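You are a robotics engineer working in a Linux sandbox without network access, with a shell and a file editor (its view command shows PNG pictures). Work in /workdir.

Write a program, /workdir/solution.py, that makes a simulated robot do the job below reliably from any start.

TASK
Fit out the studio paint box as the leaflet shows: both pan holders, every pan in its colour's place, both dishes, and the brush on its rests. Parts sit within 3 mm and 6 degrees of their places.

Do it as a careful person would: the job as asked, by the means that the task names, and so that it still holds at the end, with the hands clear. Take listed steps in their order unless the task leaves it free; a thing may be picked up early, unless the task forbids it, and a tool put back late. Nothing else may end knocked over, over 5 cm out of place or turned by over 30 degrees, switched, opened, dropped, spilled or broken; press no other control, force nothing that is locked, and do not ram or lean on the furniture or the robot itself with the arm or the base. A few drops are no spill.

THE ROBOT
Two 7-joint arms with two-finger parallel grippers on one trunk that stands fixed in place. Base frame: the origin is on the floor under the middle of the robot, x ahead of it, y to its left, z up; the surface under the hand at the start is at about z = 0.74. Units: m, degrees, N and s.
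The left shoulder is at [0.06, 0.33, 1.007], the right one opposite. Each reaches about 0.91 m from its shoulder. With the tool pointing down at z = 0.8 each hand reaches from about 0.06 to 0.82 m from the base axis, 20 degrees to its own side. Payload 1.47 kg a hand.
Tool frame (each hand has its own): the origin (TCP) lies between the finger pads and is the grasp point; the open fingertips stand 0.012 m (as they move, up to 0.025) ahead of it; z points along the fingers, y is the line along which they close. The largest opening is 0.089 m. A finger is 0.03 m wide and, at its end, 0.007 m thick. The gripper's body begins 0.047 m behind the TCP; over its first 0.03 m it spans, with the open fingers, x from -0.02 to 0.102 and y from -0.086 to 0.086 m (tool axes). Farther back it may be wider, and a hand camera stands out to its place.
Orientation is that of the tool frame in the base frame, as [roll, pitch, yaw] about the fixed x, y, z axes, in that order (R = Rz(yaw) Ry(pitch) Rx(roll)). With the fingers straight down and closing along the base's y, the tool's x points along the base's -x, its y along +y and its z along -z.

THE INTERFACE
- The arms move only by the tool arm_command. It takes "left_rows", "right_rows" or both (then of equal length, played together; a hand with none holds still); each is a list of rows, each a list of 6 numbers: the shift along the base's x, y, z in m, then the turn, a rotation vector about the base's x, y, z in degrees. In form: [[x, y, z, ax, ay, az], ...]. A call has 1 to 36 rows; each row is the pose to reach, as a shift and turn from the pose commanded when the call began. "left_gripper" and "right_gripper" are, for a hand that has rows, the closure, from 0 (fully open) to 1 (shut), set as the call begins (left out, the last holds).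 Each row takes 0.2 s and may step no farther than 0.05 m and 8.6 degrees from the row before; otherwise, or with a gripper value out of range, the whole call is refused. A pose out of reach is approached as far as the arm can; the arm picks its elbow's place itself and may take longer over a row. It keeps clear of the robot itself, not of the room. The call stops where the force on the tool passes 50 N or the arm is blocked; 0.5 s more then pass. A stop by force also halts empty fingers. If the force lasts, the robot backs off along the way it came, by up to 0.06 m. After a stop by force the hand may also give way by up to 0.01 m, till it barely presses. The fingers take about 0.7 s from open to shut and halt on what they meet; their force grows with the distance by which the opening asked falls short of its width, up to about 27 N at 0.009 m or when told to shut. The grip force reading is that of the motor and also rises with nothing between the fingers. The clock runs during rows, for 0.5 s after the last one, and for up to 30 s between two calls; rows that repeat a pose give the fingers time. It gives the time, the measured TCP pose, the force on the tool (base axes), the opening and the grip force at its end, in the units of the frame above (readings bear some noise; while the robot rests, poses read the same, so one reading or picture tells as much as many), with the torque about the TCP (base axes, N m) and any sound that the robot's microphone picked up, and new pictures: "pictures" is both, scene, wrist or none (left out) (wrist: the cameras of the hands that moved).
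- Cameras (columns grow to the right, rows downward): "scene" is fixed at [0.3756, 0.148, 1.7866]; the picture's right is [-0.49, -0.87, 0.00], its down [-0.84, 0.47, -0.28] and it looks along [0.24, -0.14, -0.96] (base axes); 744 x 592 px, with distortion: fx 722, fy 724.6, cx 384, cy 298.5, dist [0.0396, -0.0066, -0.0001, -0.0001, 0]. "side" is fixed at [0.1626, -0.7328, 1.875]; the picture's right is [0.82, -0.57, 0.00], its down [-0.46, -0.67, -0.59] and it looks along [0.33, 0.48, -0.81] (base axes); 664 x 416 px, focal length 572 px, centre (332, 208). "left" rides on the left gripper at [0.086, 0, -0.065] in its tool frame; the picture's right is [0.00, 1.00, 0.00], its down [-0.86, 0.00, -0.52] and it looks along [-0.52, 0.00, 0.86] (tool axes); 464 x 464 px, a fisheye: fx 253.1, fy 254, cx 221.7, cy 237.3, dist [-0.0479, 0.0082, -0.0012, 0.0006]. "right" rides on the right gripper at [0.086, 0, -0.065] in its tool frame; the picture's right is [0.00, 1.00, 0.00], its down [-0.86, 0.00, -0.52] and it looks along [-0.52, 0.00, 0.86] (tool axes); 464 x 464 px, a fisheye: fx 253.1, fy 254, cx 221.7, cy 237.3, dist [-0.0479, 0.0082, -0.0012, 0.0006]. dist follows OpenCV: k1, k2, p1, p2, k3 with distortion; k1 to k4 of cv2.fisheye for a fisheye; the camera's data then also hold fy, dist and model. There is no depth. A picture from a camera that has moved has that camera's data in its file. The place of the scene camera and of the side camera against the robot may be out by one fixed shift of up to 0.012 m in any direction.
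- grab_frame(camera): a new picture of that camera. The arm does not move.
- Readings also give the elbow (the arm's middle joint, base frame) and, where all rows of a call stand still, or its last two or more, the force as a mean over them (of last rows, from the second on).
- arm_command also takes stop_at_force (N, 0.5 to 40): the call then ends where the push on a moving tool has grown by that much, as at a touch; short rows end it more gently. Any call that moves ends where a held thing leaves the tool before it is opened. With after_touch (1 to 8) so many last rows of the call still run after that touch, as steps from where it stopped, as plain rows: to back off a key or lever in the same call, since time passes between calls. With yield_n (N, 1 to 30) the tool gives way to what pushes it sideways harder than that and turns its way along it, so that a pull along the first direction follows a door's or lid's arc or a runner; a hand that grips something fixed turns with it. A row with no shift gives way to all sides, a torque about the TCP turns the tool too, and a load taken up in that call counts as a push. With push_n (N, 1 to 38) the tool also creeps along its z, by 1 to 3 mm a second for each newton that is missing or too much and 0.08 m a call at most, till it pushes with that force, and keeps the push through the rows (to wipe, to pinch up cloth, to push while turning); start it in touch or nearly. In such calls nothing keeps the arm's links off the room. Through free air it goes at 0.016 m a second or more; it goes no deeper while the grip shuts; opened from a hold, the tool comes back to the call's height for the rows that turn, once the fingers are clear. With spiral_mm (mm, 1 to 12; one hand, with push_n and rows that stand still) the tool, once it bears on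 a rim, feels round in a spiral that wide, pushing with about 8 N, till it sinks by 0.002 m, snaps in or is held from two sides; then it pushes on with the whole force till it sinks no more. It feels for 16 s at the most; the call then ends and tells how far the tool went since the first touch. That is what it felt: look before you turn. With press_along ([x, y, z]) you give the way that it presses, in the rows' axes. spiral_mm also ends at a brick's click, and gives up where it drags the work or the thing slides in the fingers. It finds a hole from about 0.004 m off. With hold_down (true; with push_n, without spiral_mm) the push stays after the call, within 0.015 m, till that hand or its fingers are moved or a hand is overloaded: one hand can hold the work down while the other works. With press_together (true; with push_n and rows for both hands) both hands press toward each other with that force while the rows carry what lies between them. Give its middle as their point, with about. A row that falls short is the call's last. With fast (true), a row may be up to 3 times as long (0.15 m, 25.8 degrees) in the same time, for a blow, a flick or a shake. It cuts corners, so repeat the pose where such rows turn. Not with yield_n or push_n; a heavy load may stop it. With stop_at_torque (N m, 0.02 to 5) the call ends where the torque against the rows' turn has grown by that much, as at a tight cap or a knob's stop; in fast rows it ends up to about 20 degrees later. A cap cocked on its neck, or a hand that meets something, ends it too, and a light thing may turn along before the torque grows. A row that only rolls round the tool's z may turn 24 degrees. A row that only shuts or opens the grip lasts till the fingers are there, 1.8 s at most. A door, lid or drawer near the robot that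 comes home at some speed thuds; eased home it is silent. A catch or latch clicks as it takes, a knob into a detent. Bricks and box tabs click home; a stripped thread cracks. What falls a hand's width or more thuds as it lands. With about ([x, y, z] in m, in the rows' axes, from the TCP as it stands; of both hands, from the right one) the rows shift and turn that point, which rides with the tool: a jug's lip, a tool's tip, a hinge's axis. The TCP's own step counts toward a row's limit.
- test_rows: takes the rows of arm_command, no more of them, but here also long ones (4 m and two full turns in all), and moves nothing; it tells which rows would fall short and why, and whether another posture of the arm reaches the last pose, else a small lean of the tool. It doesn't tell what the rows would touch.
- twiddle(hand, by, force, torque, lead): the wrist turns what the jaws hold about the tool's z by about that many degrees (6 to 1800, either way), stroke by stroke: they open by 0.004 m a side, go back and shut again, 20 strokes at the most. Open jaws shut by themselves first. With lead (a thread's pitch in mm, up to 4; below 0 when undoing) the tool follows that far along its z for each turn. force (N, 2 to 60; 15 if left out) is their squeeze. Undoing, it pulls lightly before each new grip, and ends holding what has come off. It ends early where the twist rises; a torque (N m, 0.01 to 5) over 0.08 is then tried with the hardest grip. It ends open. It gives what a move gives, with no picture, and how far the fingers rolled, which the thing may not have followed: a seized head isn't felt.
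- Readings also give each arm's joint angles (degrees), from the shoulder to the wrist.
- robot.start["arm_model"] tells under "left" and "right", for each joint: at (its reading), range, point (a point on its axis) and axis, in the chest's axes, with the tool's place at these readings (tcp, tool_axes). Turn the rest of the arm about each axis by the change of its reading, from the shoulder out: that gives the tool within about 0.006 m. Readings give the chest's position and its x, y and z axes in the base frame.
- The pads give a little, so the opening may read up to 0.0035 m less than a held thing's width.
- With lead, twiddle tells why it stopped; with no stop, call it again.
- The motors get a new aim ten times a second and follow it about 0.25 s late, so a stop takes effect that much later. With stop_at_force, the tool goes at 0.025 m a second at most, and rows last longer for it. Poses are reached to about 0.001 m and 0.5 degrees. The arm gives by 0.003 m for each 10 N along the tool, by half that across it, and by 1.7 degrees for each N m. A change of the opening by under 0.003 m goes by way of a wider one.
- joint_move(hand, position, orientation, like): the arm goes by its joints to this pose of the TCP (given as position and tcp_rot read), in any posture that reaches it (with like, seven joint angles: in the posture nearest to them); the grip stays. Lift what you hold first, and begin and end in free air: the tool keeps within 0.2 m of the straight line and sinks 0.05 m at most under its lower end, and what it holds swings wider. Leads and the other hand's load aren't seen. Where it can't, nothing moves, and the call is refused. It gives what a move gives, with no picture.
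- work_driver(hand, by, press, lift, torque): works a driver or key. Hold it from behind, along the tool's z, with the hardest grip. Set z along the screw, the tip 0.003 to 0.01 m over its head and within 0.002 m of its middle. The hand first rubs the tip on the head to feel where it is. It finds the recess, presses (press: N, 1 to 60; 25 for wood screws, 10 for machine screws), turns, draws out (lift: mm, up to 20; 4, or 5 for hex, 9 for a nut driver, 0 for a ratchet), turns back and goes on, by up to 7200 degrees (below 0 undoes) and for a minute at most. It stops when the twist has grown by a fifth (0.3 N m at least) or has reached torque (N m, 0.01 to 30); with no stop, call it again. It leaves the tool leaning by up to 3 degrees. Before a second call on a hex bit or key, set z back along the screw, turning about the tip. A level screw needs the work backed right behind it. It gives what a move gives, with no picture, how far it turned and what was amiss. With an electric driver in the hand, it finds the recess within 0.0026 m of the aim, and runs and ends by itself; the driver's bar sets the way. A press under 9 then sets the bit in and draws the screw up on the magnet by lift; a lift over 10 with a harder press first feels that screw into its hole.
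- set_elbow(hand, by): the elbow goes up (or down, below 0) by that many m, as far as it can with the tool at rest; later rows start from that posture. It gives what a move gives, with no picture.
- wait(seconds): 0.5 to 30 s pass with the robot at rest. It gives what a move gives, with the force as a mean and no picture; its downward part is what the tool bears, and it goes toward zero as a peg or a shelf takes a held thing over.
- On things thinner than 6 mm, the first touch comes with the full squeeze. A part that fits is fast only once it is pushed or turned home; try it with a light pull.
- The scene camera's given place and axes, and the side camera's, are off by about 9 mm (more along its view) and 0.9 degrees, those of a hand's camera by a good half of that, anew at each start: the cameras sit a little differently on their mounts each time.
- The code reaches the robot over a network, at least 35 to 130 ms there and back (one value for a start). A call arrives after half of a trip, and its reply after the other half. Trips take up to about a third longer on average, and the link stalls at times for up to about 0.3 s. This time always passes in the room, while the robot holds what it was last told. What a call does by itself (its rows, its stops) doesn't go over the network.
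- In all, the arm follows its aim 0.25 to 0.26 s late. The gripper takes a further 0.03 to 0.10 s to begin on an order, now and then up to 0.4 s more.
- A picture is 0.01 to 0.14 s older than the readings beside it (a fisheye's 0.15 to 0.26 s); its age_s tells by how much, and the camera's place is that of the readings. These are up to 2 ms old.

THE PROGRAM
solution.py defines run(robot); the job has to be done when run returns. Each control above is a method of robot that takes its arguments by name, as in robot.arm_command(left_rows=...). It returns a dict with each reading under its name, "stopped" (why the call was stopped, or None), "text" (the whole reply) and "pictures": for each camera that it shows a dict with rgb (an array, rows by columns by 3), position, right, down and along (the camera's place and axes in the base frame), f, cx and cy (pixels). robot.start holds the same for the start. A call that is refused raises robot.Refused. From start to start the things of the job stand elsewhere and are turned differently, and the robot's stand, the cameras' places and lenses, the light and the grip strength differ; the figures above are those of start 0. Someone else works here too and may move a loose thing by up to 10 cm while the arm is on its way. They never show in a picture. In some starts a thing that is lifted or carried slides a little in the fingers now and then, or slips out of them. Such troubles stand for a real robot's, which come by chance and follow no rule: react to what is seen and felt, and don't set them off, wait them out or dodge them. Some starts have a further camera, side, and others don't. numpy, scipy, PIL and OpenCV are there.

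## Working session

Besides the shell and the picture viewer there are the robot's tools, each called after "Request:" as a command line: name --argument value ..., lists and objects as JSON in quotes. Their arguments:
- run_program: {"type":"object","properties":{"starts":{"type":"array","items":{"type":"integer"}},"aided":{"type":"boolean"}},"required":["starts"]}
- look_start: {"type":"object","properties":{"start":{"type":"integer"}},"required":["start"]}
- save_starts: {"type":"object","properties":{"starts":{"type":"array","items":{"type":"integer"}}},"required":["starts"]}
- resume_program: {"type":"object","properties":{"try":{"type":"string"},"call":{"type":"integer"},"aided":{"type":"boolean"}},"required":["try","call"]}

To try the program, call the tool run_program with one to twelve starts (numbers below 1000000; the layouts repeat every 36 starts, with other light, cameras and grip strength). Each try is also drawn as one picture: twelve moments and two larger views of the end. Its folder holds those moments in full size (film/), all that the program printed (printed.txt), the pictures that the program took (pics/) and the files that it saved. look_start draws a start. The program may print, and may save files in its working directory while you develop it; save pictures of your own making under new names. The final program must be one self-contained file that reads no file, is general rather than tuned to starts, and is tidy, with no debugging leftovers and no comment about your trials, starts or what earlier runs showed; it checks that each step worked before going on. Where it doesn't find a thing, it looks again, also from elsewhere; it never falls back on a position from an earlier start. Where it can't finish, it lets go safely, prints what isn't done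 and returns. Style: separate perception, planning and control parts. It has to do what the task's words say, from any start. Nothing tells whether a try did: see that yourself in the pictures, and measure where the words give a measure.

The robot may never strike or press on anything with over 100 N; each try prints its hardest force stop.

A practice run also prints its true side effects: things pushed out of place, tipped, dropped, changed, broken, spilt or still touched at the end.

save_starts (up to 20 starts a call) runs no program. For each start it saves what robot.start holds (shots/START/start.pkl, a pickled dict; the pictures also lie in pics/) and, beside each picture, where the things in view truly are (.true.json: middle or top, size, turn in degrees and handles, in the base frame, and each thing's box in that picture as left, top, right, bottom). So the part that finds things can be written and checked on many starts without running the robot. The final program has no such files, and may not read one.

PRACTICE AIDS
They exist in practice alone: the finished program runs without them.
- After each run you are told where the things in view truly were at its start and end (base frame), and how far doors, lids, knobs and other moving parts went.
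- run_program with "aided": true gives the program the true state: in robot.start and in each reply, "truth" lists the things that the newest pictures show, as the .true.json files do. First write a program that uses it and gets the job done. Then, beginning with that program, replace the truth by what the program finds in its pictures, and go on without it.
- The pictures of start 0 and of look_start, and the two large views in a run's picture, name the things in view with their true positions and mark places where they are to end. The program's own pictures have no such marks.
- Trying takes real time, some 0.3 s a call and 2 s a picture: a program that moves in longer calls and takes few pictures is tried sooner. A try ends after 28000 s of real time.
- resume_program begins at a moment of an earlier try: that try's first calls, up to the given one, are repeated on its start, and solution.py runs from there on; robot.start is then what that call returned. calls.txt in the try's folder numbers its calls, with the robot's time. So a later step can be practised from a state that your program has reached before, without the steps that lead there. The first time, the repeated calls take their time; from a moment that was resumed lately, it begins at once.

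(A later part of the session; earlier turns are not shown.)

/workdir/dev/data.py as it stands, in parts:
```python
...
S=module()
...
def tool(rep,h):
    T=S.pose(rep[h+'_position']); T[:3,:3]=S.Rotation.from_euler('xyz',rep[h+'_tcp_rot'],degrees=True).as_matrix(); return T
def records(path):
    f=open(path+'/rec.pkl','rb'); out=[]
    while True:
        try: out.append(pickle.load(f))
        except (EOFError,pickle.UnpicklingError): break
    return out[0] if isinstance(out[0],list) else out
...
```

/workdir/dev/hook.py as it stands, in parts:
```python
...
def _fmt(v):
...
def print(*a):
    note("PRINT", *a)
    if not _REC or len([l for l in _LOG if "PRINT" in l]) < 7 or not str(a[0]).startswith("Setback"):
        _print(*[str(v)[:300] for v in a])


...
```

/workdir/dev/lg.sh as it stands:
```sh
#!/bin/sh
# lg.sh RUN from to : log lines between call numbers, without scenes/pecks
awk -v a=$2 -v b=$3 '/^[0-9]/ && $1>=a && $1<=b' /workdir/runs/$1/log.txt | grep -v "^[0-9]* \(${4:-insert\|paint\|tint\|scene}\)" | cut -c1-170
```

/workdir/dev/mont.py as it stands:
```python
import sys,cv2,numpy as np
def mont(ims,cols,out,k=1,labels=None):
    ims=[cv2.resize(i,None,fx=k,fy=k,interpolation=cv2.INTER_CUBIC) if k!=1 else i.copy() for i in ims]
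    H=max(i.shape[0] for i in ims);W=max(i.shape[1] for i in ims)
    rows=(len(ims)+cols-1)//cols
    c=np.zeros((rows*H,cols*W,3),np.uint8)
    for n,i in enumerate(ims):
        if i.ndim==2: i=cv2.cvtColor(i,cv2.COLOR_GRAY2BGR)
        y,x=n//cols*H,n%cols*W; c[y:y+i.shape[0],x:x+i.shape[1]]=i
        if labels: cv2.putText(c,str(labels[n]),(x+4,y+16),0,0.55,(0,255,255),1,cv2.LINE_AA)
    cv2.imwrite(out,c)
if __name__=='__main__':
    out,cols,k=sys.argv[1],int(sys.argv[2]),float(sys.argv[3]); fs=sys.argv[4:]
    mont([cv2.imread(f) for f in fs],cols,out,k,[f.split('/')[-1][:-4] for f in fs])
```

Request:
run_program --starts '[1,2,6,7,10,11,22,24,29,34]' --aided true

```text
start 1: the program ran to its end; ended at 2005 s after 674 calls; force stops 0; side effects: none; picture: runs/017_start1/film.png
truly, at the start (base frame, m): studio paint box middle [0.462, 0.038, 0.755], turned 177.0 degrees; full pan holder middle [0.678, 0.312, 0.77], turned -90.0 degrees; yellow full pan middle [0.751, 0.086, 0.745], turned -17.0 degrees; orange full pan middle [0.612, 0.467, 0.745], turned 121.0 degrees; red full pan middle [0.388, 0.179, 0.745], turned -118.0 degrees; pink full pan middle [0.672, 0.172, 0.745], turned 33.0 degrees; purple full pan middle [0.745, 0.166, 0.745], turned 70.0 degrees; blue full pan middle [0.452, 0.478, 0.745], turned -152.0 degrees; green full pan middle [0.675, 0.06, 0.745], turned -69.0 degrees; half pan holder middle [0.74, 0.312, 0.77], turned -90.0 degrees; cream half pan middle [0.53, -0.229, 0.754], turned -57.0 degrees; gold half pan middle [0.676, -0.145, 0.754], turned 91.0 degrees; brown half pan middle [0.639, -0.32, 0.754], turned 155.0 degrees; green half pan middle [0.479, -0.14, 0.745], turned 11.0 degrees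; teal half pan middle [0.687, -0.256, 0.754], turned 142.0 degrees; blue half pan middle [0.709, -0.315, 0.754], turned -44.0 degrees
truly, at the end (base frame, m): studio paint box middle [0.462, 0.044, 0.755], turned 176.0 degrees; full pan holder middle [0.458, -0.012, 0.765], turned -4.0 degrees; yellow full pan middle [0.537, -0.017, 0.763], turned -4.0 degrees; orange full pan middle [0.511, -0.016, 0.763], turned 176.0 degrees; red full pan middle [0.484, -0.013, 0.763], turned -3.0 degrees; pink full pan middle [0.459, -0.012, 0.763], turned 176.0 degrees; purple full pan middle [0.432, -0.01, 0.763], turned -4.0 degrees; blue full pan middle [0.406, -0.008, 0.763], turned 176.0 degrees; green full pan middle [0.379, -0.007, 0.763], turned -4.0 degrees; half pan holder middle [0.462, 0.039, 0.765], turned -4.0 degrees; cream half pan middle [0.543, 0.034, 0.763], turned -4.0 degrees; gold half pan middle [0.52, 0.035, 0.763], turned 176.0 degrees; brown half pan middle [0.497, 0.037, 0.763], turned 176.0 degrees; green half pan middle [0.474, 0.038, 0.763], turned -4.0 degrees; teal half pan middle [0.45, 0.04, 0.763], turned 176.0 degrees; blue half pan middle [0.427, 0.042, 0.763], turned -4.0 degrees
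Setback: the fingers do not hold the full pan as they should.
Setback: no way was found to fill half pan 7.
Setback: the fingers do not hold the half pan as they should.
Not done: half pan 7.
calls 675 real 2202s cpu 330s

start 2: the program ran to its end; ended at 1666 s after 616 calls; force stops 0; side effects: none; picture: runs/017_start2/film.png
truly, at the start (base frame, m): studio paint box middle [0.522, -0.073, 0.755], turned -174.0 degrees; full pan holder middle [0.678, 0.162, 0.77], turned -90.0 degrees; yellow full pan middle [0.726, -0.078, 0.745], turned 170.0 degrees; orange full pan middle [0.603, 0.112, 0.754], turned -95.0 degrees; red full pan middle [0.533, 0.373, 0.745], turned -35.0 degrees; pink full pan middle [0.589, 0.347, 0.745], turned 42.0 degrees; purple full pan middle [0.531, 0.243, 0.754], turned 162.0 degrees; blue full pan middle [0.8, 0.201, 0.745], turned -174.0 degrees; green full pan middle [0.383, 0.108, 0.745], turned -27.0 degrees; half pan holder middle [0.74, 0.162, 0.77], turned -90.0 degrees; cream half pan middle [0.557, -0.36, 0.754], turned -90.0 degrees; gold half pan middle [0.708, -0.222, 0.745], turned -44.0 degrees; brown half pan middle [0.408, -0.233, 0.745], turned 104.0 degrees; green half pan middle [0.701, -0.13, 0.745], turned 153.0 degrees; teal half pan middle [0.527, -0.195, 0.745], turned 147.0 degrees; blue half pan middle [0.642, -0.231, 0.745], turned -79.0 degrees
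truly, at the end (base frame, m): studio paint box middle [0.522, -0.072, 0.755], turned -174.0 degrees; full pan holder middle [0.528, -0.128, 0.765], turned 5.0 degrees; yellow full pan middle [0.607, -0.121, 0.763], turned -175.0 degrees; orange full pan middle [0.58, -0.123, 0.763], turned -175.0 degrees; red full pan middle [0.554, -0.125, 0.763], turned 7.0 degrees; pink full pan middle [0.528, -0.128, 0.763], turned 5.0 degrees; purple full pan middle [0.502, -0.131, 0.763], turned -174.0 degrees; blue full pan middle [0.475, -0.133, 0.763], turned 5.0 degrees; green full pan middle [0.449, -0.135, 0.763], turned -174.0 degrees; half pan holder middle [0.522, -0.077, 0.765], turned 5.0 degrees; cream half pan middle [0.603, -0.07, 0.763], turned 5.0 degrees; gold half pan middle [0.58, -0.072, 0.763], turned 5.0 degrees; brown half pan middle [0.557, -0.075, 0.763], turned -175.0 degrees; green half pan middle [0.533, -0.077, 0.763], turned -175.0 degrees; teal half pan middle [0.511, -0.078, 0.763], turned -175.0 degrees; blue half pan middle [0.487, -0.081, 0.763], turned 6.0 degrees
Setback: dropped on purpose.
Setback: dropped on purpose.
Setback: the left hand stopped short (stopped in row 11 (left hand): the held thing left the tool; the commanded pose is now the measured one).
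Setback: dropped on purpose.
Setback: dropped on purpose.
Setback: dropped on purpose.
Not done: brush.
calls 617 real 1891s cpu 199s

start 6: the program ran to its end; ended at 945 s after 333 calls; force stops 0; side effects: none; picture: runs/017_start6/film.png
truly, at the start (base frame, m): studio paint box middle [0.555, -0.003, 0.755], turned -91.0 degrees; full pan holder middle [0.678, 0.262, 0.77], turned -90.0 degrees; yellow full pan middle [0.831, 0.334, 0.745], turned 72.0 degrees; orange full pan middle [0.628, 0.272, 0.754], turned -133.0 degrees; red full pan middle [0.47, 0.304, 0.745], turned -126.0 degrees; pink full pan middle [0.714, 0.297, 0.754], turned 152.0 degrees; purple full pan middle [0.772, 0.256, 0.745], turned -84.0 degrees; blue full pan middle [0.453, 0.372, 0.745], turned -27.0 degrees; green full pan middle [0.482, 0.204, 0.745], turned -84.0 degrees; half pan holder middle [0.74, 0.262, 0.77], turned -90.0 degrees; cream half pan middle [0.724, -0.117, 0.745], turned -139.0 degrees; gold half pan middle [0.774, -0.281, 0.745], turned 137.0 degrees; brown half pan middle [0.674, -0.162, 0.754], turned 124.0 degrees; green half pan middle [0.532, -0.237, 0.754], turned -166.0 degrees; teal half pan middle [0.429, -0.392, 0.745], turned 134.0 degrees; blue half pan middle [0.704, 0.085, 0.745], turned -8.0 degrees
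truly, at the end (base frame, m): studio paint box middle [0.555, -0.003, 0.755], turned -91.0 degrees; full pan holder middle [0.61, -0.004, 0.765], turned -91.0 degrees; yellow full pan middle [0.612, 0.075, 0.763], turned 89.0 degrees; orange full pan middle [0.611, 0.049, 0.763], turned 89.0 degrees; red full pan middle [0.611, 0.022, 0.763], turned 89.0 degrees; pink full pan middle [0.61, -0.004, 0.763], turned 89.0 degrees; purple full pan middle [0.61, -0.03, 0.763], turned -91.0 degrees; blue full pan middle [0.61, -0.056, 0.763], turned -91.0 degrees; green full pan middle [0.609, -0.083, 0.763], turned -91.0 degrees; half pan holder middle [0.56, -0.003, 0.765], turned -91.0 degrees; cream half pan middle [0.561, 0.078, 0.763], turned -91.0 degrees; gold half pan middle [0.561, 0.055, 0.763], turned -91.0 degrees; brown half pan middle [0.56, 0.032, 0.763], turned -91.0 degrees; green half pan middle [0.56, 0.009, 0.763], turned -91.0 degrees; teal half pan middle [0.56, -0.014, 0.763], turned -90.0 degrees; blue half pan middle [0.559, -0.038, 0.763], turned -90.0 degrees
Setback: the fingers do not hold the full pan holder as they should.
The paint box is fitted out.
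calls 334 real 1271s cpu 75s

start 7: the program ran to its end; ended at 868 s after 320 calls; force stops 0; side effects: none; picture: runs/017_start7/film.png
truly, at the start (base frame, m): studio paint box middle [0.606, 0.053, 0.755], turned -177.0 degrees; full pan holder middle [0.728, 0.312, 0.77], turned -90.0 degrees; yellow full pan middle [0.596, 0.284, 0.754], turned 60.0 degrees; orange full pan middle [0.69, 0.396, 0.754], turned -95.0 degrees; red full pan middle [0.682, 0.495, 0.745], turned -176.0 degrees; pink full pan middle [0.443, 0.303, 0.745], turned -97.0 degrees; purple full pan middle [0.729, 0.438, 0.75], turned 45.0 degrees; blue full pan middle [0.722, 0.181, 0.745], turned 93.0 degrees; green full pan middle [0.542, 0.486, 0.745], turned -169.0 degrees; half pan holder middle [0.79, 0.312, 0.77], turned -90.0 degrees; cream half pan middle [0.537, -0.164, 0.745], turned 60.0 degrees; gold half pan middle [0.796, -0.312, 0.754], turned 90.0 degrees; brown half pan middle [0.698, -0.078, 0.745], turned -101.0 degrees; green half pan middle [0.6, -0.223, 0.754], turned -111.0 degrees; teal half pan middle [0.611, -0.323, 0.754], turned 45.0 degrees; blue half pan middle [0.671, -0.197, 0.754], turned -176.0 degrees
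truly, at the end (base frame, m): studio paint box middle [0.606, 0.053, 0.755], turned -177.0 degrees; full pan holder middle [0.609, -0.003, 0.765], turned 3.0 degrees; yellow full pan middle [0.688, 0.002, 0.763], turned 3.0 degrees; orange full pan middle [0.662, 0.0, 0.763], turned 3.0 degrees; red full pan middle [0.636, -0.002, 0.763], turned -177.0 degrees; pink full pan middle [0.609, -0.003, 0.763], turned 3.0 degrees; purple full pan middle [0.583, -0.005, 0.763], turned 4.0 degrees; blue full pan middle [0.556, -0.006, 0.763], turned 3.0 degrees; green full pan middle [0.53, -0.007, 0.763], turned -176.0 degrees; half pan holder middle [0.606, 0.048, 0.765], turned -177.0 degrees; cream half pan middle [0.687, 0.053, 0.763], turned -177.0 degrees; gold half pan middle [0.664, 0.051, 0.763], turned -177.0 degrees; brown half pan middle [0.641, 0.05, 0.763], turned 3.0 degrees; green half pan middle [0.618, 0.048, 0.763], turned -177.0 degrees; teal half pan middle [0.595, 0.048, 0.763], turned 3.0 degrees; blue half pan middle [0.572, 0.046, 0.763], turned -177.0 degrees
Setback: the full pan is not where it was seen.
The paint box is fitted out.
calls 321 real 1153s cpu 79s

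start 10: the program ran to its end; ended at 951 s after 355 calls; force stops 0; side effects: none; picture: runs/017_start10/film.png
truly, at the start (base frame, m): studio paint box middle [0.57, -0.096, 0.755], turned -90.0 degrees; full pan holder middle [0.678, 0.162, 0.77], turned -90.0 degrees; yellow full pan middle [0.604, 0.066, 0.754], turned -112.0 degrees; orange full pan middle [0.816, 0.19, 0.745], turned 82.0 degrees; red full pan middle [0.525, 0.287, 0.749], turned 118.0 degrees; pink full pan middle [0.773, 0.241, 0.745], turned 108.0 degrees; purple full pan middle [0.695, -0.145, 0.745], turned -36.0 degrees; blue full pan middle [0.625, 0.261, 0.754], turned 138.0 degrees; green full pan middle [0.459, 0.194, 0.745], turned 81.0 degrees; half pan holder middle [0.74, 0.162, 0.77], turned -90.0 degrees; cream half pan middle [0.631, -0.377, 0.754], turned -89.0 degrees; gold half pan middle [0.457, -0.282, 0.745], turned 110.0 degrees; brown half pan middle [0.419, -0.189, 0.745], turned -59.0 degrees; green half pan middle [0.668, -0.368, 0.754], turned -117.0 degrees; teal half pan middle [0.767, -0.448, 0.745], turned 179.0 degrees; blue half pan middle [0.685, -0.216, 0.745], turned -87.0 degrees
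truly, at the end (base frame, m): studio paint box middle [0.569, -0.096, 0.755], turned -90.0 degrees; full pan holder middle [0.626, -0.096, 0.765], turned -90.0 degrees; yellow full pan middle [0.626, -0.016, 0.763], turned -90.0 degrees; orange full pan middle [0.626, -0.043, 0.763], turned 90.0 degrees; red full pan middle [0.626, -0.069, 0.763], turned 90.0 degrees; pink full pan middle [0.626, -0.095, 0.763], turned 90.0 degrees; purple full pan middle [0.626, -0.122, 0.763], turned 90.0 degrees; blue full pan middle [0.626, -0.148, 0.763], turned 90.0 degrees; green full pan middle [0.626, -0.174, 0.763], turned 90.0 degrees; half pan holder middle [0.574, -0.096, 0.765], turned -91.0 degrees; cream half pan middle [0.575, -0.015, 0.763], turned -90.0 degrees; gold half pan middle [0.575, -0.038, 0.763], turned -91.0 degrees; brown half pan middle [0.575, -0.061, 0.763], turned -91.0 degrees; green half pan middle [0.575, -0.084, 0.763], turned -90.0 degrees; teal half pan middle [0.574, -0.108, 0.763], turned 90.0 degrees; blue half pan middle [0.574, -0.131, 0.763], turned -90.0 degrees
Setback: the left hand stopped short (stopped in row 5 (left hand): the held thing left the tool; the commanded pose is now the measured one).
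Setback: the full pan is not where it was seen.
The paint box is fitted out.
calls 356 real 1222s cpu 88s

start 11: the program ran to its end; ended at 1307 s after 481 calls; force stops 0; side effects: none; picture: runs/017_start11/film.png
truly, at the start (base frame, m): studio paint box middle [0.615, -0.064, 0.755], turned -91.0 degrees; full pan holder middle [0.728, 0.212, 0.77], turned -90.0 degrees; yellow full pan middle [0.431, 0.107, 0.745], turned 7.0 degrees; orange full pan middle [0.873, 0.237, 0.745], turned -140.0 degrees; red full pan middle [0.654, 0.387, 0.745], turned -159.0 degrees; pink full pan middle [0.475, 0.341, 0.745], turned 116.0 degrees; purple full pan middle [0.466, 0.173, 0.745], turned -61.0 degrees; blue full pan middle [0.733, 0.082, 0.749], turned 139.0 degrees; green full pan middle [0.65, 0.093, 0.752], turned 6.0 degrees; half pan holder middle [0.79, 0.212, 0.77], turned -90.0 degrees; cream half pan middle [0.714, -0.296, 0.754], turned -120.0 degrees; gold half pan middle [0.627, -0.306, 0.754], turned -128.0 degrees; brown half pan middle [0.667, -0.281, 0.754], turned -55.0 degrees; green half pan middle [0.773, -0.413, 0.754], turned 146.0 degrees; teal half pan middle [0.794, -0.163, 0.745], turned 93.0 degrees; blue half pan middle [0.754, -0.127, 0.745], turned 65.0 degrees
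truly, at the end (base frame, m): studio paint box middle [0.615, -0.064, 0.755], turned -91.0 degrees; full pan holder middle [0.671, -0.064, 0.765], turned -91.0 degrees; yellow full pan middle [0.673, 0.015, 0.763], turned -91.0 degrees; orange full pan middle [0.672, -0.011, 0.763], turned -91.0 degrees; red full pan middle [0.672, -0.038, 0.763], turned 89.0 degrees; pink full pan middle [0.671, -0.064, 0.763], turned 89.0 degrees; purple full pan middle [0.67, -0.09, 0.763], turned -92.0 degrees; blue full pan middle [0.67, -0.117, 0.763], turned -91.0 degrees; green full pan middle [0.67, -0.143, 0.763], turned 89.0 degrees; half pan holder middle [0.62, -0.063, 0.765], turned 89.0 degrees; cream half pan middle [0.622, 0.018, 0.763], turned -91.0 degrees; gold half pan middle [0.621, -0.005, 0.763], turned -92.0 degrees; brown half pan middle [0.621, -0.028, 0.763], turned 90.0 degrees; green half pan middle [0.621, -0.052, 0.763], turned 89.0 degrees; teal half pan middle [0.62, -0.075, 0.763], turned 89.0 degrees; blue half pan middle [0.62, -0.098, 0.763], turned 89.0 degrees
Setback: the left hand stopped short (stopped in row 11 (left hand): the held thing left the tool; the commanded pose is now the measured one).
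Setback: no way was found to fill full pan 6.
Setback: no way was found to fill full pan 6.
The paint box is fitted out.
calls 482 real 1561s cpu 181s

start 22: the program ran to its end; ended at 1480 s after 510 calls; force stops 0; side effects: none; picture: runs/017_start22/film.png
truly, at the start (base frame, m): studio paint box middle [0.482, 0.016, 0.755], turned -4.0 degrees; full pan holder middle [0.678, 0.262, 0.77], turned -90.0 degrees; yellow full pan middle [0.699, 0.132, 0.749], turned 93.0 degrees; orange full pan middle [0.641, 0.373, 0.754], turned -104.0 degrees; red full pan middle [0.642, 0.032, 0.745], turned 90.0 degrees; pink full pan middle [0.725, 0.07, 0.745], turned 116.0 degrees; purple full pan middle [0.561, 0.227, 0.754], turned -11.0 degrees; blue full pan middle [0.48, 0.244, 0.745], turned 38.0 degrees; green full pan middle [0.824, 0.318, 0.745], turned 9.0 degrees; half pan holder middle [0.74, 0.262, 0.77], turned -90.0 degrees; cream half pan middle [0.673, -0.081, 0.745], turned 124.0 degrees; gold half pan middle [0.765, -0.235, 0.749], turned 78.0 degrees; brown half pan middle [0.415, -0.402, 0.745], turned 29.0 degrees; green half pan middle [0.572, -0.237, 0.754], turned -71.0 degrees; teal half pan middle [0.638, -0.156, 0.754], turned -92.0 degrees; blue half pan middle [0.64, -0.214, 0.754], turned -93.0 degrees
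truly, at the end (base frame, m): studio paint box middle [0.48, 0.014, 0.755], turned -5.0 degrees; full pan holder middle [0.485, 0.07, 0.765], turned -5.0 degrees; yellow full pan middle [0.406, 0.076, 0.763], turned 175.0 degrees; orange full pan middle [0.432, 0.074, 0.763], turned 175.0 degrees; red full pan middle [0.459, 0.072, 0.763], turned 175.0 degrees; pink full pan middle [0.485, 0.07, 0.763], turned 175.0 degrees; purple full pan middle [0.511, 0.068, 0.763], turned -5.0 degrees; blue full pan middle [0.538, 0.066, 0.763], turned -5.0 degrees; green full pan middle [0.564, 0.063, 0.763], turned -5.0 degrees; half pan holder middle [0.481, 0.019, 0.765], turned -5.0 degrees; cream half pan middle [0.4, 0.026, 0.763], turned 175.0 degrees; gold half pan middle [0.424, 0.024, 0.763], turned 175.0 degrees; brown half pan middle [0.446, 0.023, 0.763], turned -5.0 degrees; green half pan middle [0.47, 0.02, 0.763], turned -5.0 degrees; teal half pan middle [0.493, 0.019, 0.763], turned -4.0 degrees; blue half pan middle [0.516, 0.017, 0.763], turned -4.0 degrees
Setback: the left hand stopped short (stopped in row 6 (left hand): the held thing left the tool; the commanded pose is now the measured one).
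Setback: no way was found to fill full pan holder.
The paint box is fitted out.
calls 511 real 1718s cpu 186s

start 24: the program ran to its end; ended at 776 s after 290 calls; force stops 0; side effects: none; picture: runs/017_start24/film.png
truly, at the start (base frame, m): studio paint box middle [0.449, -0.081, 0.755], turned -174.0 degrees; full pan holder middle [0.678, 0.162, 0.77], turned -90.0 degrees; yellow full pan middle [0.645, 0.332, 0.745], turned 62.0 degrees; orange full pan middle [0.504, 0.264, 0.745], turned 140.0 degrees; red full pan middle [0.77, 0.208, 0.745], turned -23.0 degrees; pink full pan middle [0.616, 0.043, 0.752], turned 166.0 degrees; purple full pan middle [0.631, -0.105, 0.745], turned -174.0 degrees; blue full pan middle [0.476, 0.19, 0.745], turned 104.0 degrees; green full pan middle [0.587, 0.342, 0.745], turned 106.0 degrees; half pan holder middle [0.74, 0.162, 0.77], turned -90.0 degrees; cream half pan middle [0.697, -0.21, 0.745], turned 179.0 degrees; gold half pan middle [0.62, -0.34, 0.754], turned 73.0 degrees; brown half pan middle [0.728, -0.137, 0.745], turned 89.0 degrees; green half pan middle [0.513, -0.288, 0.748], turned 175.0 degrees; teal half pan middle [0.632, -0.384, 0.754], turned -14.0 degrees; blue half pan middle [0.741, -0.232, 0.745], turned 111.0 degrees
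truly, at the end (base frame, m): studio paint box middle [0.449, -0.081, 0.755], turned -174.0 degrees; full pan holder middle [0.455, -0.137, 0.765], turned 6.0 degrees; yellow full pan middle [0.534, -0.129, 0.763], turned 6.0 degrees; orange full pan middle [0.508, -0.132, 0.763], turned -174.0 degrees; red full pan middle [0.481, -0.135, 0.763], turned -174.0 degrees; pink full pan middle [0.455, -0.138, 0.763], turned 6.0 degrees; purple full pan middle [0.429, -0.14, 0.763], turned -174.0 degrees; blue full pan middle [0.402, -0.143, 0.763], turned -174.0 degrees; green full pan middle [0.376, -0.146, 0.763], turned -174.0 degrees; half pan holder middle [0.45, -0.087, 0.765], turned 6.0 degrees; cream half pan middle [0.53, -0.078, 0.763], turned -174.0 degrees; gold half pan middle [0.507, -0.081, 0.763], turned 5.0 degrees; brown half pan middle [0.485, -0.083, 0.763], turned -174.0 degrees; green half pan middle [0.461, -0.086, 0.763], turned 6.0 degrees; teal half pan middle [0.438, -0.088, 0.763], turned 6.0 degrees; blue half pan middle [0.416, -0.09, 0.763], turned -174.0 degrees
The paint box is fitted out.
calls 291 real 1078s cpu 66s

start 29: the program ran to its end; ended at 871 s after 316 calls; force stops 0; side effects: none; picture: runs/017_start29/film.png
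truly, at the start (base frame, m): studio paint box middle [0.57, -0.05, 0.755], turned -90.0 degrees; full pan holder middle [0.677, 0.212, 0.77], turned -90.0 degrees; yellow full pan middle [0.546, 0.108, 0.754], turned -17.0 degrees; orange full pan middle [0.658, 0.372, 0.745], turned 34.0 degrees; red full pan middle [0.743, 0.082, 0.749], turned -97.0 degrees; pink full pan middle [0.573, 0.178, 0.754], turned -160.0 degrees; purple full pan middle [0.457, 0.356, 0.745], turned 59.0 degrees; blue full pan middle [0.414, 0.227, 0.745], turned 15.0 degrees; green full pan middle [0.645, 0.143, 0.754], turned 82.0 degrees; half pan holder middle [0.74, 0.212, 0.77], turned -90.0 degrees; cream half pan middle [0.512, -0.335, 0.745], turned -80.0 degrees; gold half pan middle [0.705, 0.035, 0.745], turned 112.0 degrees; brown half pan middle [0.599, -0.456, 0.745], turned -79.0 degrees; green half pan middle [0.473, -0.267, 0.745], turned 90.0 degrees; teal half pan middle [0.57, -0.251, 0.754], turned 114.0 degrees; blue half pan middle [0.709, -0.159, 0.745], turned -54.0 degrees
truly, at the end (base frame, m): studio paint box middle [0.57, -0.05, 0.755], turned -90.0 degrees; full pan holder middle [0.626, -0.05, 0.765], turned -90.0 degrees; yellow full pan middle [0.626, 0.029, 0.763], turned -90.0 degrees; orange full pan middle [0.626, 0.003, 0.763], turned -90.0 degrees; red full pan middle [0.626, -0.024, 0.763], turned -90.0 degrees; pink full pan middle [0.626, -0.05, 0.763], turned 90.0 degrees; purple full pan middle [0.626, -0.077, 0.763], turned -90.0 degrees; blue full pan middle [0.626, -0.103, 0.763], turned 90.0 degrees; green full pan middle [0.626, -0.13, 0.763], turned 90.0 degrees; half pan holder middle [0.575, -0.049, 0.765], turned -90.0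 degrees; cream half pan middle [0.576, 0.031, 0.763], turned -90.0 degrees; gold half pan middle [0.576, 0.008, 0.763], turned 90.0 degrees; brown half pan middle [0.575, -0.015, 0.763], turned 90.0 degrees; green half pan middle [0.576, -0.038, 0.763], turned -90.0 degrees; teal half pan middle [0.576, -0.061, 0.763], turned -90.0 degrees; blue half pan middle [0.576, -0.084, 0.763], turned 90.0 degrees
The paint box is fitted out.
calls 317 real 1134s cpu 71s

start 34: the program ran to its end; ended at 1248 s after 459 calls; force stops 0; side effects: none; picture: runs/017_start34/film.png
truly, at the start (base frame, m): studio paint box middle [0.567, -0.109, 0.755], turned -179.0 degrees; full pan holder middle [0.728, 0.162, 0.77], turned -90.0 degrees; yellow full pan middle [0.725, -0.088, 0.745], turned 50.0 degrees; orange full pan middle [0.486, 0.282, 0.745], turned 148.0 degrees; red full pan middle [0.784, 0.002, 0.745], turned -44.0 degrees; pink full pan middle [0.585, 0.025, 0.745], turned -6.0 degrees; purple full pan middle [0.472, 0.084, 0.745], turned 1.0 degrees; blue full pan middle [0.63, 0.213, 0.754], turned -164.0 degrees; green full pan middle [0.569, 0.083, 0.751], turned 114.0 degrees; half pan holder middle [0.79, 0.162, 0.77], turned -90.0 degrees; cream half pan middle [0.435, -0.226, 0.745], turned 53.0 degrees; gold half pan middle [0.639, -0.519, 0.745], turned -15.0 degrees; brown half pan middle [0.462, -0.466, 0.745], turned -143.0 degrees; green half pan middle [0.84, -0.343, 0.745], turned 128.0 degrees; teal half pan middle [0.481, -0.237, 0.745], turned -180.0 degrees; blue half pan middle [0.467, -0.38, 0.745], turned -159.0 degrees
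truly, at the end (base frame, m): studio paint box middle [0.567, -0.109, 0.755], turned -179.0 degrees; full pan holder middle [0.569, -0.164, 0.765], turned -179.0 degrees; yellow full pan middle [0.648, -0.163, 0.763], turned 1.0 degrees; orange full pan middle [0.622, -0.163, 0.763], turned 1.0 degrees; red full pan middle [0.595, -0.164, 0.763], turned 1.0 degrees; pink full pan middle [0.569, -0.164, 0.763], turned 1.0 degrees; purple full pan middle [0.543, -0.165, 0.763], turned 1.0 degrees; blue full pan middle [0.516, -0.166, 0.763], turned -179.0 degrees; green full pan middle [0.49, -0.166, 0.763], turned 2.0 degrees; half pan holder middle [0.568, -0.114, 0.765], turned 1.0 degrees; cream half pan middle [0.649, -0.112, 0.763], turned 1.0 degrees; gold half pan middle [0.626, -0.113, 0.763], turned -178.0 degrees; brown half pan middle [0.603, -0.114, 0.763], turned -179.0 degrees; green half pan middle [0.579, -0.114, 0.763], turned -179.0 degrees; teal half pan middle [0.557, -0.114, 0.763], turned -179.0 degrees; blue half pan middle [0.533, -0.115, 0.763], turned -179.0 degrees
Setback: the right hand stopped short (stopped in row 13 (right hand): the held thing left the tool; the commanded pose is now the measured one).
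Setback: the full pan is not where it was seen.
Setback: the right hand stopped short (stopped in row 9 (right hand): the held thing left the tool; the commanded pose is now the measured one).
The paint box is fitted out.
calls 460 real 1495s cpu 120s
```

```bash
cd /workdir; sh dev/lg.sh 017_start1 85 680 'insert\|paint\|tint\|scene\|track\|held\|box\|proud\|confirm .* True [15]' | sed 's/half pan/hp/g; s/full pan/fp/g' | cut -c1-150 | awk 'NR<110'
```

```text
85 carry left <fp 751.3,86.1,744.3 y163 l0 q0.97> -> fp 1 w30/44 lean18 cost0.84 tip[-6.   0.   1.5]
93 scrub [0.4 0.2 -0.7|0.2 -0.1 -0.1]
95 carry left <fp 612.6,466.7,744.3 y121 l0 q0.98> -> fp 2 w30/44 lean0 cost0.12 tip[3. 0. 0.]
98 SABOTAGE fp 2 (1.7, 0)
103 carry left <fp 388.6,178.8,744.3 y62 l0 q0.96> -> fp 3 w30/44 lean0 cost0.13 tip[3. 0. 0.]
110 scrub [-0.4 0.7 -2.7|0.1 0.1 0.2]
112 carry left <fp 672.5,172.1,744.3 y33 l0 q0.97> -> fp 4 w30/36 lean0 cost1.17 tip[12.  -0.  -1.5]
115 SABOTAGE fp 4 (0, 1.8)
120 confirm fp 4 False 1 [2.2 2.1 0.0|0.0 0.0 -4.7] 0.71
123 confirm fp 4 False 3 [-0.7 0.1 0.0|0.0 0.0 0.2] 0.58
123 again <fp 461.8,-19.7,768.6 y-3 l0 q0.50> <fp 462.2,-18.0,766.3 y-4 l0 q0.69>
123 carry right <fp 462.2,-18.0,766.3 y-4 l0 q0.69> -> fp 4 w30/44 lean0 cost0.14 tip[ 6. -0.  0.]
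128 PRINT Setback: the fingers do not hold the fp as they should.
150 confirm fp holder False 5 [-4.0 -0.4 0.0|0.0 0.0 0.4] 0.56
150 confirm fp 1 False 5 [-1.6 2.2 0.0|0.0 0.0 0.8] 0.50
150 confirm fp 2 False 5 [-6.0 2.2 0.0|0.0 0.0 0.6] 0.34
150 confirm fp 3 False 5 [-3.1 -1.0 0.0|0.0 0.0 0.6] 0.76
153 confirm fp holder False 3 [-3.9 0.3 0.0|0.0 0.0 -0.3] 0.48
153 again <fp holder 464.8,-12.4,759.9 y176 l0 q0.50> <fp holder 464.6,-12.4,758.8 y176 l0 q0.64>
153 carry right <fp holder 464.6,-12.4,758.8 y176 l0 q0.64> -> fp holder w38/52 lean0 cost0.16 tip[0. 0. 0.]
160 scrub [0.1 0.1 -0.1|-0.1 0.0 -0.2]
165 confirm fp holder True 3 [-0.6 0.1 0.0|0.0 0.0 0.1] 0.69
187 confirm fp 1 True 3 [0.4 -0.2 0.0|0.0 0.0 0.3] 0.81
191 confirm fp 2 False 3 [-0.7 -0.6 0.0|0.0 0.0 -3.0] 0.71
191 again <fp 511.7,-15.3,764.9 y175 l20 q0.50> <fp 512.4,-14.9,765.2 y175 l13 q0.76>
195 again <fp 486.6,-13.2,762.3 y-3 l0 q0.84> <fp 486.3,-13.4,762.3 y-4 l0 q0.84>
195 carry right <fp 486.3,-13.4,762.3 y-4 l0 q0.84> -> aside[310.0 -90.0 745.5|0.0 0.0 -3.6] w30/44 lean0 cost1.02 tip[ 0.  -0.   1.5]
208 again <fp 310.0,-90.1,744.4 y-4 l0 q0.84> <fp 310.5,-90.1,744.3 y-3 l0 q0.93>
208 carry left <fp 512.4,-14.9,765.2 y175 l13 q0.76> -> aside[400.0 210.0 745.5|0.0 0.0 176.4] w30/44 lean13 cost0.27 tip[3. 0. 0.]
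220 again <fp 400.7,209.4,745.4 y176 l0 q0.76> <fp 399.3,209.2,744.3 y176 l0 q0.90>
220 carry left <fp 399.3,209.2,744.3 y176 l0 q0.90> -> fp 2 w30/44 lean0 cost0.13 tip[3. 0. 0.]
231 again <fp 460.4,-11.2,762.3 y-2 l0 q0.72> <fp 459.6,-12.4,762.3 y-2 l0 q0.75>
231 carry left <fp 459.6,-12.4,762.3 y-2 l0 q0.75> -> aside[400.0 210.0 745.5|0.0 0.0 176.2] w19/33 lean0 cost0.09 tip[ 0.  -0.   1.5]
243 again <fp 400.6,210.3,744.2 y176 l0 q0.75> <fp 401.2,210.4,744.3 y-4 l0 q0.83>
243 carry right <fp 310.5,-90.1,744.3 y-3 l0 q0.93> -> fp 3 w30/44 lean0 cost0.15 tip[ 3. -0.  0.]
252 carry left <fp 401.2,210.4,744.3 y-4 l0 q0.83> -> fp 4 w30/44 lean0 cost0.13 tip[ 3. -0.  0.]
261 carry left <fp 745.2,165.2,744.3 y69 l0 q1.00> -> fp 5 w30/36 lean6 cost1.39 tip[ 9.  -0.   1.5]
269 carry left <fp 452.5,478.0,744.3 y28 l0 q0.98> -> fp 6 w30/44 lean0 cost0.11 tip[ 3. -0.  0.]
272 SABOTAGE fp 6 (3, 0)
277 confirm fp 6 False 1 [2.7 -0.0 0.0|0.0 0.0 2.9] 0.93
280 confirm fp 6 False 3 [0.2 -0.6 0.0|0.0 0.0 1.1] 0.75
280 again <fp 403.3,-9.1,766.3 y-4 l0 q0.50> <fp 405.2,-8.8,765.3 y-4 l14 q0.79>
280 carry right <fp 405.2,-8.8,765.3 y-4 l14 q0.79> -> aside[310.0 -90.0 747.8|0.5 15.0 -4.0] w30/44 lean3 cost0.32 tip[ 3. -0.  0.]
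293 again <fp 309.6,-90.2,748.0 y-4 l15 q0.79> <fp 310.8,-89.6,744.3 y-4 l0 q0.95>
293 carry right <fp 310.8,-89.6,744.3 y-4 l0 q0.95> -> fp 6 w30/44 lean0 cost0.15 tip[ 3. -0.  0.]
301 carry left <fp 676.0,59.8,744.3 y112 l0 q0.92> -> fp 7 w30/44 lean0 cost0.11 tip[3. 0. 0.]
309 scrub [-0.8 1.1 -2.0|-0.1 -0.2 0.1]
311 carry right <hp 530.1,-229.0,753.3 y122 l0 q0.74> -> hp 1 w19/33 lean0 cost0.13 tip[3. 0. 0.]
315 SABOTAGE hp 1 (0, -1.7)
320 carry right <hp 676.1,-144.4,753.3 y90 l0 q0.87> -> hp 2 w19/33 lean0 cost0.16 tip[6. 0. 0.]
328 carry right <hp 640.1,-319.1,753.3 y156 l0 q0.88> -> hp 3 w19/33 lean0 cost0.16 tip[6. 0. 0.]
331 SABOTAGE hp 3 (-1.7, 0)
336 confirm hp 3 False 1 [3.7 -0.2 0.0|0.0 0.0 -3.5] 0.23
339 confirm hp 3 False 3 [-0.4 -0.1 0.0|0.0 0.0 -1.9] 0.68
339 again <hp 498.7,36.2,766.2 y176 l0 q0.50> <hp 498.3,36.6,765.1 y-4 l24 q0.73>
339 carry right <hp 498.3,36.6,765.1 y-4 l24 q0.73> -> aside[310.0 -90.0 747.4|-0.5 -15.0 -3.9] w19/33 lean6 cost0.40 tip[ 6. -0.  0.]
352 again <hp 309.8,-90.4,746.8 y-4 l15 q0.73> <hp 309.8,-90.1,744.3 y-3 l0 q0.91>
352 carry right <hp 309.8,-90.1,744.3 y-3 l0 q0.91> -> hp 3 w19/33 lean0 cost0.20 tip[ 6. -0.  0.]
360 carry right <hp 479.0,-140.1,744.3 y13 l0 q0.87> -> hp 4 w19/33 lean0 cost0.16 tip[ 6. -0.  0.]
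368 carry right <hp 687.1,-255.5,753.3 y142 l0 q0.70> -> hp 5 w19/33 lean0 cost0.17 tip[6. 0. 0.]
371 SABOTAGE hp 5 (0, 3)
376 carry right <hp 709.4,-314.5,753.3 y136 l0 q0.88> -> hp 6 w19/33 lean0 cost0.17 tip[6. 0. 0.]
387 again <hp 509.2,-198.3,747.3 y7 l90 q0.77> <hp 509.2,-198.0,747.3 y5 l90 q0.63>
387 carry right <hp 509.2,-198.0,747.3 y5 l90 q0.63> -> aside[460.0 -120.0 748.9|-22.5 24.1 83.8] w19/33 lean36 cost2.74 tip[ 6.  0. -0.]
398 again <hp 460.5,-119.7,748.8 y86 l30 q0.63> <hp 461.1,-118.3,744.3 y-95 l180 q1.03>
398 carry right <hp 461.1,-118.3,744.3 y-95 l180 q1.03> -> aside[460.0 -120.0 751.3|-119.9 4.2 -2.4] w16/30 lean36 cost2.56 tip[9. 0. 0.]
409 again <hp 459.9,-119.9,749.7 y-4 l120 q1.03> <hp 460.4,-112.2,744.3 y175 l180 q1.01>
409 carry right <hp 460.4,-112.2,744.3 y175 l180 q1.01> -> aside[460.0 -120.0 751.3|-119.9 4.2 -2.4] w16/30 lean36 cost2.56 tip[9. 0. 0.]
420 again <hp 460.4,-120.2,749.3 y-4 l120 q1.01> <hp 461.0,-111.3,744.3 y176 l180 q1.05>
420 carry right <hp 461.0,-111.3,744.3 y176 l180 q1.05> -> aside[460.0 -120.0 751.3|-119.9 4.2 -2.4] w16/30 lean36 cost2.56 tip[9. 0. 0.]
431 again <hp 460.0,-119.7,750.4 y-4 l120 q1.05> <hp 461.0,-110.9,744.3 y-4 l180 q1.02>
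431 carry right <hp 461.0,-110.9,744.3 y-4 l180 q1.02> -> aside[460.0 -120.0 751.3|5.4 154.1 88.9] w16/30 lean36 cost2.56 tip[ 9. -0.  0.]
442 again <hp 460.1,-120.4,750.3 y176 l120 q1.02> <hp 460.5,-112.9,744.3 y175 l180 q1.07>
442 carry right <hp 460.5,-112.9,744.3 y175 l180 q1.07> -> aside[460.0 -120.0 751.3|-119.9 4.2 -2.4] w16/30 lean36 cost2.56 tip[9. 0. 0.]
453 again <hp 459.3,-120.1,750.3 y-4 l120 q1.07> <hp 459.1,-112.1,744.3 y177 l180 q1.04>
453 carry right <hp 459.1,-112.1,744.3 y177 l180 q1.04> -> aside[460.0 -120.0 751.3|-119.9 4.2 -2.4] w16/30 lean36 cost2.56 tip[9. 0. 0.]
464 again <hp 459.9,-120.0,750.7 y-4 l120 q1.04> <hp 460.4,-113.0,744.3 y176 l180 q1.05>
464 carry right <hp 460.4,-113.0,744.3 y176 l180 q1.05> -> aside[460.0 -120.0 751.3|-119.9 4.2 -2.4] w16/30 lean36 cost2.56 tip[9. 0. 0.]
475 again <hp 459.6,-120.1,749.7 y-4 l120 q1.05> <hp 459.3,-114.7,744.3 y-2 l180 q1.05>
475 carry right <hp 459.3,-114.7,744.3 y-2 l180 q1.05> -> aside[460.0 -120.0 751.3|5.4 154.1 88.9] w16/30 lean36 cost2.56 tip[ 9. -0.  0.]
486 again <hp 460.0,-119.8,749.5 y176 l120 q1.05> <fp 460.6,-109.6,744.3 y175 l180 q0.17>
486 carry right <hp 373.1,-137.3,744.3 y16 l0 q0.88> -> hp 8 w19/33 lean0 cost0.15 tip[-3. -0.  0.]
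496 PRINT Setback: no way was found to fill hp 7.
548 again <dish 736.6,-90.1,757.8 y6 l22 q0.73> <dish 736.6,-89.9,757.7 y-12 l23 q0.68>
548 carry right <dish 736.6,-89.9,757.7 y-12 l23 q0.68> -> aside[370.0 -120.0 751.5|0.0 0.0 11.1] w54/68 lean10 cost1.14 tip[-0.  0. -1.]
560 again <dish 370.0,-120.1,751.4 y11 l0 q0.68> <dish 369.9,-119.4,750.7 y-8 l0 q0.71>
563 again <dish 853.4,-281.4,750.2 y-9 l0 q0.70> <dish 853.6,-281.3,751.2 y0 l0 q0.67>
563 carry right <dish 853.6,-281.3,751.2 y0 l0 q0.67> -> dish 1 w54/68 lean20 cost1.32 tip[ 0. -0.  2.]
566 SABOTAGE dish 1 (3, 0)
571 carry right <dish 369.9,-119.4,750.7 y-8 l0 q0.71> -> dish 2 w54/68 lean0 cost0.27 tip[-0. -0. -1.]
582 again <brush 731.6,-211.3,760.5 y-90 l0 q0.86> <brush 731.7,-211.3,760.5 y-90 l0 q0.86>
582 carry right <brush 731.7,-211.3,760.5 y-90 l0 q0.86> -> brush w10/24 lean0 cost0.28 tip[ 0.  0. -4.]
603 confirm hp 5 False 5 [-0.0 1.0 0.0|0.0 0.0 1.5] 0.85
603 confirm hp 6 False 5 [-2.6 -0.0 0.0|0.0 0.0 1.3] 0.70
606 confirm hp 5 False 3 [-0.1 -1.3 0.0|0.0 0.0 -1.0] 0.67
606 again <hp 449.5,39.0,762.3 y177 l0 q0.50> <hp 450.4,40.4,766.3 y174 l0 q0.70>
610 again <hp 426.4,41.5,762.3 y178 l0 q0.50> <hp 426.7,41.4,762.3 y-4 l0 q0.72>
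610 carry right <hp 426.7,41.4,762.3 y-4 l0 q0.72> -> aside[370.0 -120.0 745.5|0.0 0.0 -3.9] w19/33 lean0 cost0.15 tip[ 3. -0.  0.]
623 again <hp 370.1,-119.6,744.3 y-4 l0 q0.72> <hp 370.4,-119.9,744.3 y-3 l0 q0.86>
623 carry left <hp 450.4,40.4,766.3 y174 l0 q0.70> -> hp 5 w19/33 lean0 cost0.14 tip[6. 0. 0.]
627 PRINT Setback: the fingers do not hold the hp as they should.
649 confirm hp 2 True 4 [-0.2 0.7 0.0|0.0 0.0 0.5] 0.84
652 confirm hp 5 True 3 [-0.3 0.3 0.0|0.0 0.0 0.9] 0.92
652 carry right <hp 370.8,-119.5,744.3 y-2 l0 q0.70> -> hp 6 w19/33 lean0 cost0.14 tip[ 3. -0.  0.]
674 PRINT Not done: hp 7.
```

```bash
cd /workdir && cat > dev/cl.py <<'EOF'
# cl.py RUN a b [names]: calls with tool pose, opening, force and truth of the named things
from data import *
log=records('/workdir/runs/'+sys.argv[1]); names=sys.argv[4:]; last={}
for n in range(int(sys.argv[2]),int(sys.argv[3])+1):
    name,kw,rep=log[n]; h='left' if 'left_rows' in kw or kw.get('hand')=='left' else 'right'
    if 'refused' in rep: print(n,rep); continue
    rows=kw.get(h+'_rows'); 
    print(n,h[0],name[:5],len(rows) if rows else '',{k[:6]:(round(v,2) if isinstance(v,float) else v) for k,v in kw.items() if 'rows' not in k and k not in('pictures','position','orientation','like','hand','press_along')},F if 0 else S._fmt(tool(rep,h)),'w%.1f'%(rep[h+'_gripper_width']*1e3),rep[h+'_ft_force'],(rep['stopped'] or '')[:70])
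    for t in (rep.get('truth') or []):
        if any(k in t['name'] for k in names):
            v=(t.get('centre'),t.get('yaw'),t.get('tilt'))
            if last.get(t['name'])!=v: print('      ',t['name'],*v)
            last[t['name']]=v
EOF
cd dev; python cl.py 017_start1 119 130 pink "full pan holder" box red; sh lg.sh 017_start1 123 128; python cl.py 017_start1 621 629 teal; sh lg.sh 017_start1 623 628
```

```text
119 l arm_c 1 {'left_g': 0.59} [449.1 -18.8 791.7|179.8 -5.0 -0.0] w36.2 [0.0, -0.2, -0.9] 
       studio paint box [0.462, 0.038, 0.755] 177.0 0
       full pan holder [0.462, -0.018, 0.767] -3.0 1
       red full pan [0.488, -0.02, 0.766] -3.0 1
       pink full pan [0.462, -0.02, 0.767] -3.0 9
120 l arm_c 6 {} [449.8 -19.2 834.8|179.8 -4.9 -0.0] w36.2 [-1.1, 0.4, 0.2] 
121 l arm_c 22 {'left_g': 0.3} [489.6 -6.5 858.9|-42.6 165.7 3.6] w62.1 [-0.6, 1.2, 0.0] 
122 l arm_c 17 {'left_g': 0.3} [440.7 1.8 858.8|-164.9 62.2 12.9] w62.1 [-1.4, -0.1, -0.3] 
123 l arm_c 17 {'left_g': 0.3} [449.6 -47.6 859.2|144.1 98.7 -11.1] w62.1 [0.5, 0.0, -0.2] 
124 l arm_c 13 {} [330.0 480.7 980.3|177.3 31.1 0.0] w62.1 [-0.3, -0.9, -0.6] 
125 l joint  {} [329.8 479.5 980.5|177.2 31.1 -0.1] w62.1 [0.2, 0.2, -0.8] 
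126 r arm_c 14 {'right_': 0.51} [458.0 -15.9 835.0|179.6 -6.4 0.1] w44.0 [0.6, 0.3, -0.1] 
127 r arm_c 6 {'stop_a': 3.0} [455.4 -17.3 793.4|179.5 -11.8 -0.3] w44.0 [1.0, 0.4, 0.0] 
128 r arm_c 1 {'right_': 1.0} [455.4 -16.8 794.4|179.5 -11.8 -0.2] w0.1 [-0.1, 0.1, 3.5] 
       studio paint box [0.463, 0.044, 0.755] 176.0 0
       full pan holder [0.464, -0.012, 0.767] -4.0 1
       red full pan [0.49, -0.013, 0.766] -4.0 1
       pink full pan [0.464, -0.011, 0.765] -3.0 1
129 r arm_c 1 {'right_': 0.91} [456.2 -16.2 795.1|179.6 -11.8 0.2] w7.8 [1.0, 0.1, 3.5] 
       pink full pan [0.464, -0.012, 0.765] -3.0 1
130 r arm_c 4 {} [455.7 -14.0 839.8|179.5 -11.8 -0.2] w7.8 [-0.8, 0.9, 0.2] 
123 proud full pan 6.48 0.23 [0.2 1.7 3.9|8.7 1.7 0.2]
123 confirm full pan 4 False 3 [-0.7 0.1 0.0|0.0 0.0 0.2] 0.58
123 again <full pan 461.8,-19.7,768.6 y-3 l0 q0.50> <full pan 462.2,-18.0,766.3 y-4 l0 q0.69>
123 carry right <full pan 462.2,-18.0,766.3 y-4 l0 q0.69> -> full pan 4 w30/44 lean0 cost0.14 tip[ 6. -0.  0.]
126 track full pan [-1.0 -1.7 0.0|0.0 0.0 -3.2] 0.72
128 held [0.1 0.0 3.1|0.0 0.1 0.0] 0.10
128 PRINT Setback: the fingers do not hold the full pan as they should.
621 r arm_c 13 {'right_': 0.3} [360.4 -96.5 844.8|-137.4 107.3 10.7] w62.0 [-0.6, 0.3, 0.6] 
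       teal half pan [0.45, 0.039, 0.765] 177.0 15
622 r arm_c 17 {'right_': 0.3} [351.5 -135.5 844.6|169.1 51.9 -13.3] w62.0 [-0.1, -0.1, -0.1] 
623 r arm_c 17 {'right_': 0.3} [391.6 -131.2 845.4|52.5 163.2 -3.7] w62.0 [0.5, -0.2, 0.4] 
624 r arm_c 23 {} [330.3 -480.8 979.5|177.2 -31.7 -0.0] w62.0 [0.5, -0.6, 0.4] 
625 l arm_c 14 {'left_g': 0.62} [446.2 42.1 835.4|-179.5 10.0 -0.6] w33.4 [0.4, 0.0, -0.8] 
626 l arm_c 6 {'stop_a': 3.0} [444.2 40.2 792.1|-179.1 15.7 0.1] w33.4 [-0.5, 0.6, 0.6] 
627 l arm_c 1 {'left_g': 1.0} [444.2 40.3 792.3|179.2 -15.7 -0.0] w0.1 [0.4, 1.3, 0.7] 
       teal half pan [0.451, 0.04, 0.763] 176.0 0
628 l arm_c 1 {'left_g': 0.91} [444.1 39.8 792.9|179.3 -15.7 -0.0] w7.8 [0.8, 0.5, 1.8] 
629 l arm_c 4 {} [443.0 39.4 836.2|179.2 -15.7 -0.0] w7.8 [0.3, 0.1, -0.4] 
       teal half pan [0.45, 0.04, 0.763] 176.0 0
623 again <half pan 370.1,-119.6,744.3 y-4 l0 q0.72> <half pan 370.4,-119.9,744.3 y-3 l0 q0.86>
623 carry left <half pan 450.4,40.4,766.3 y174 l0 q0.70> -> half pan 5 w19/33 lean0 cost0.14 tip[6. 0. 0.]
625 track half pan [0.2 -1.3 0.0|0.0 0.0 -3.9] 0.66
627 held [0.5 0.0 0.5|0.0 -0.0 0.0] 0.10
627 PRINT Setback: the fingers do not hold the half pan as they should.
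```

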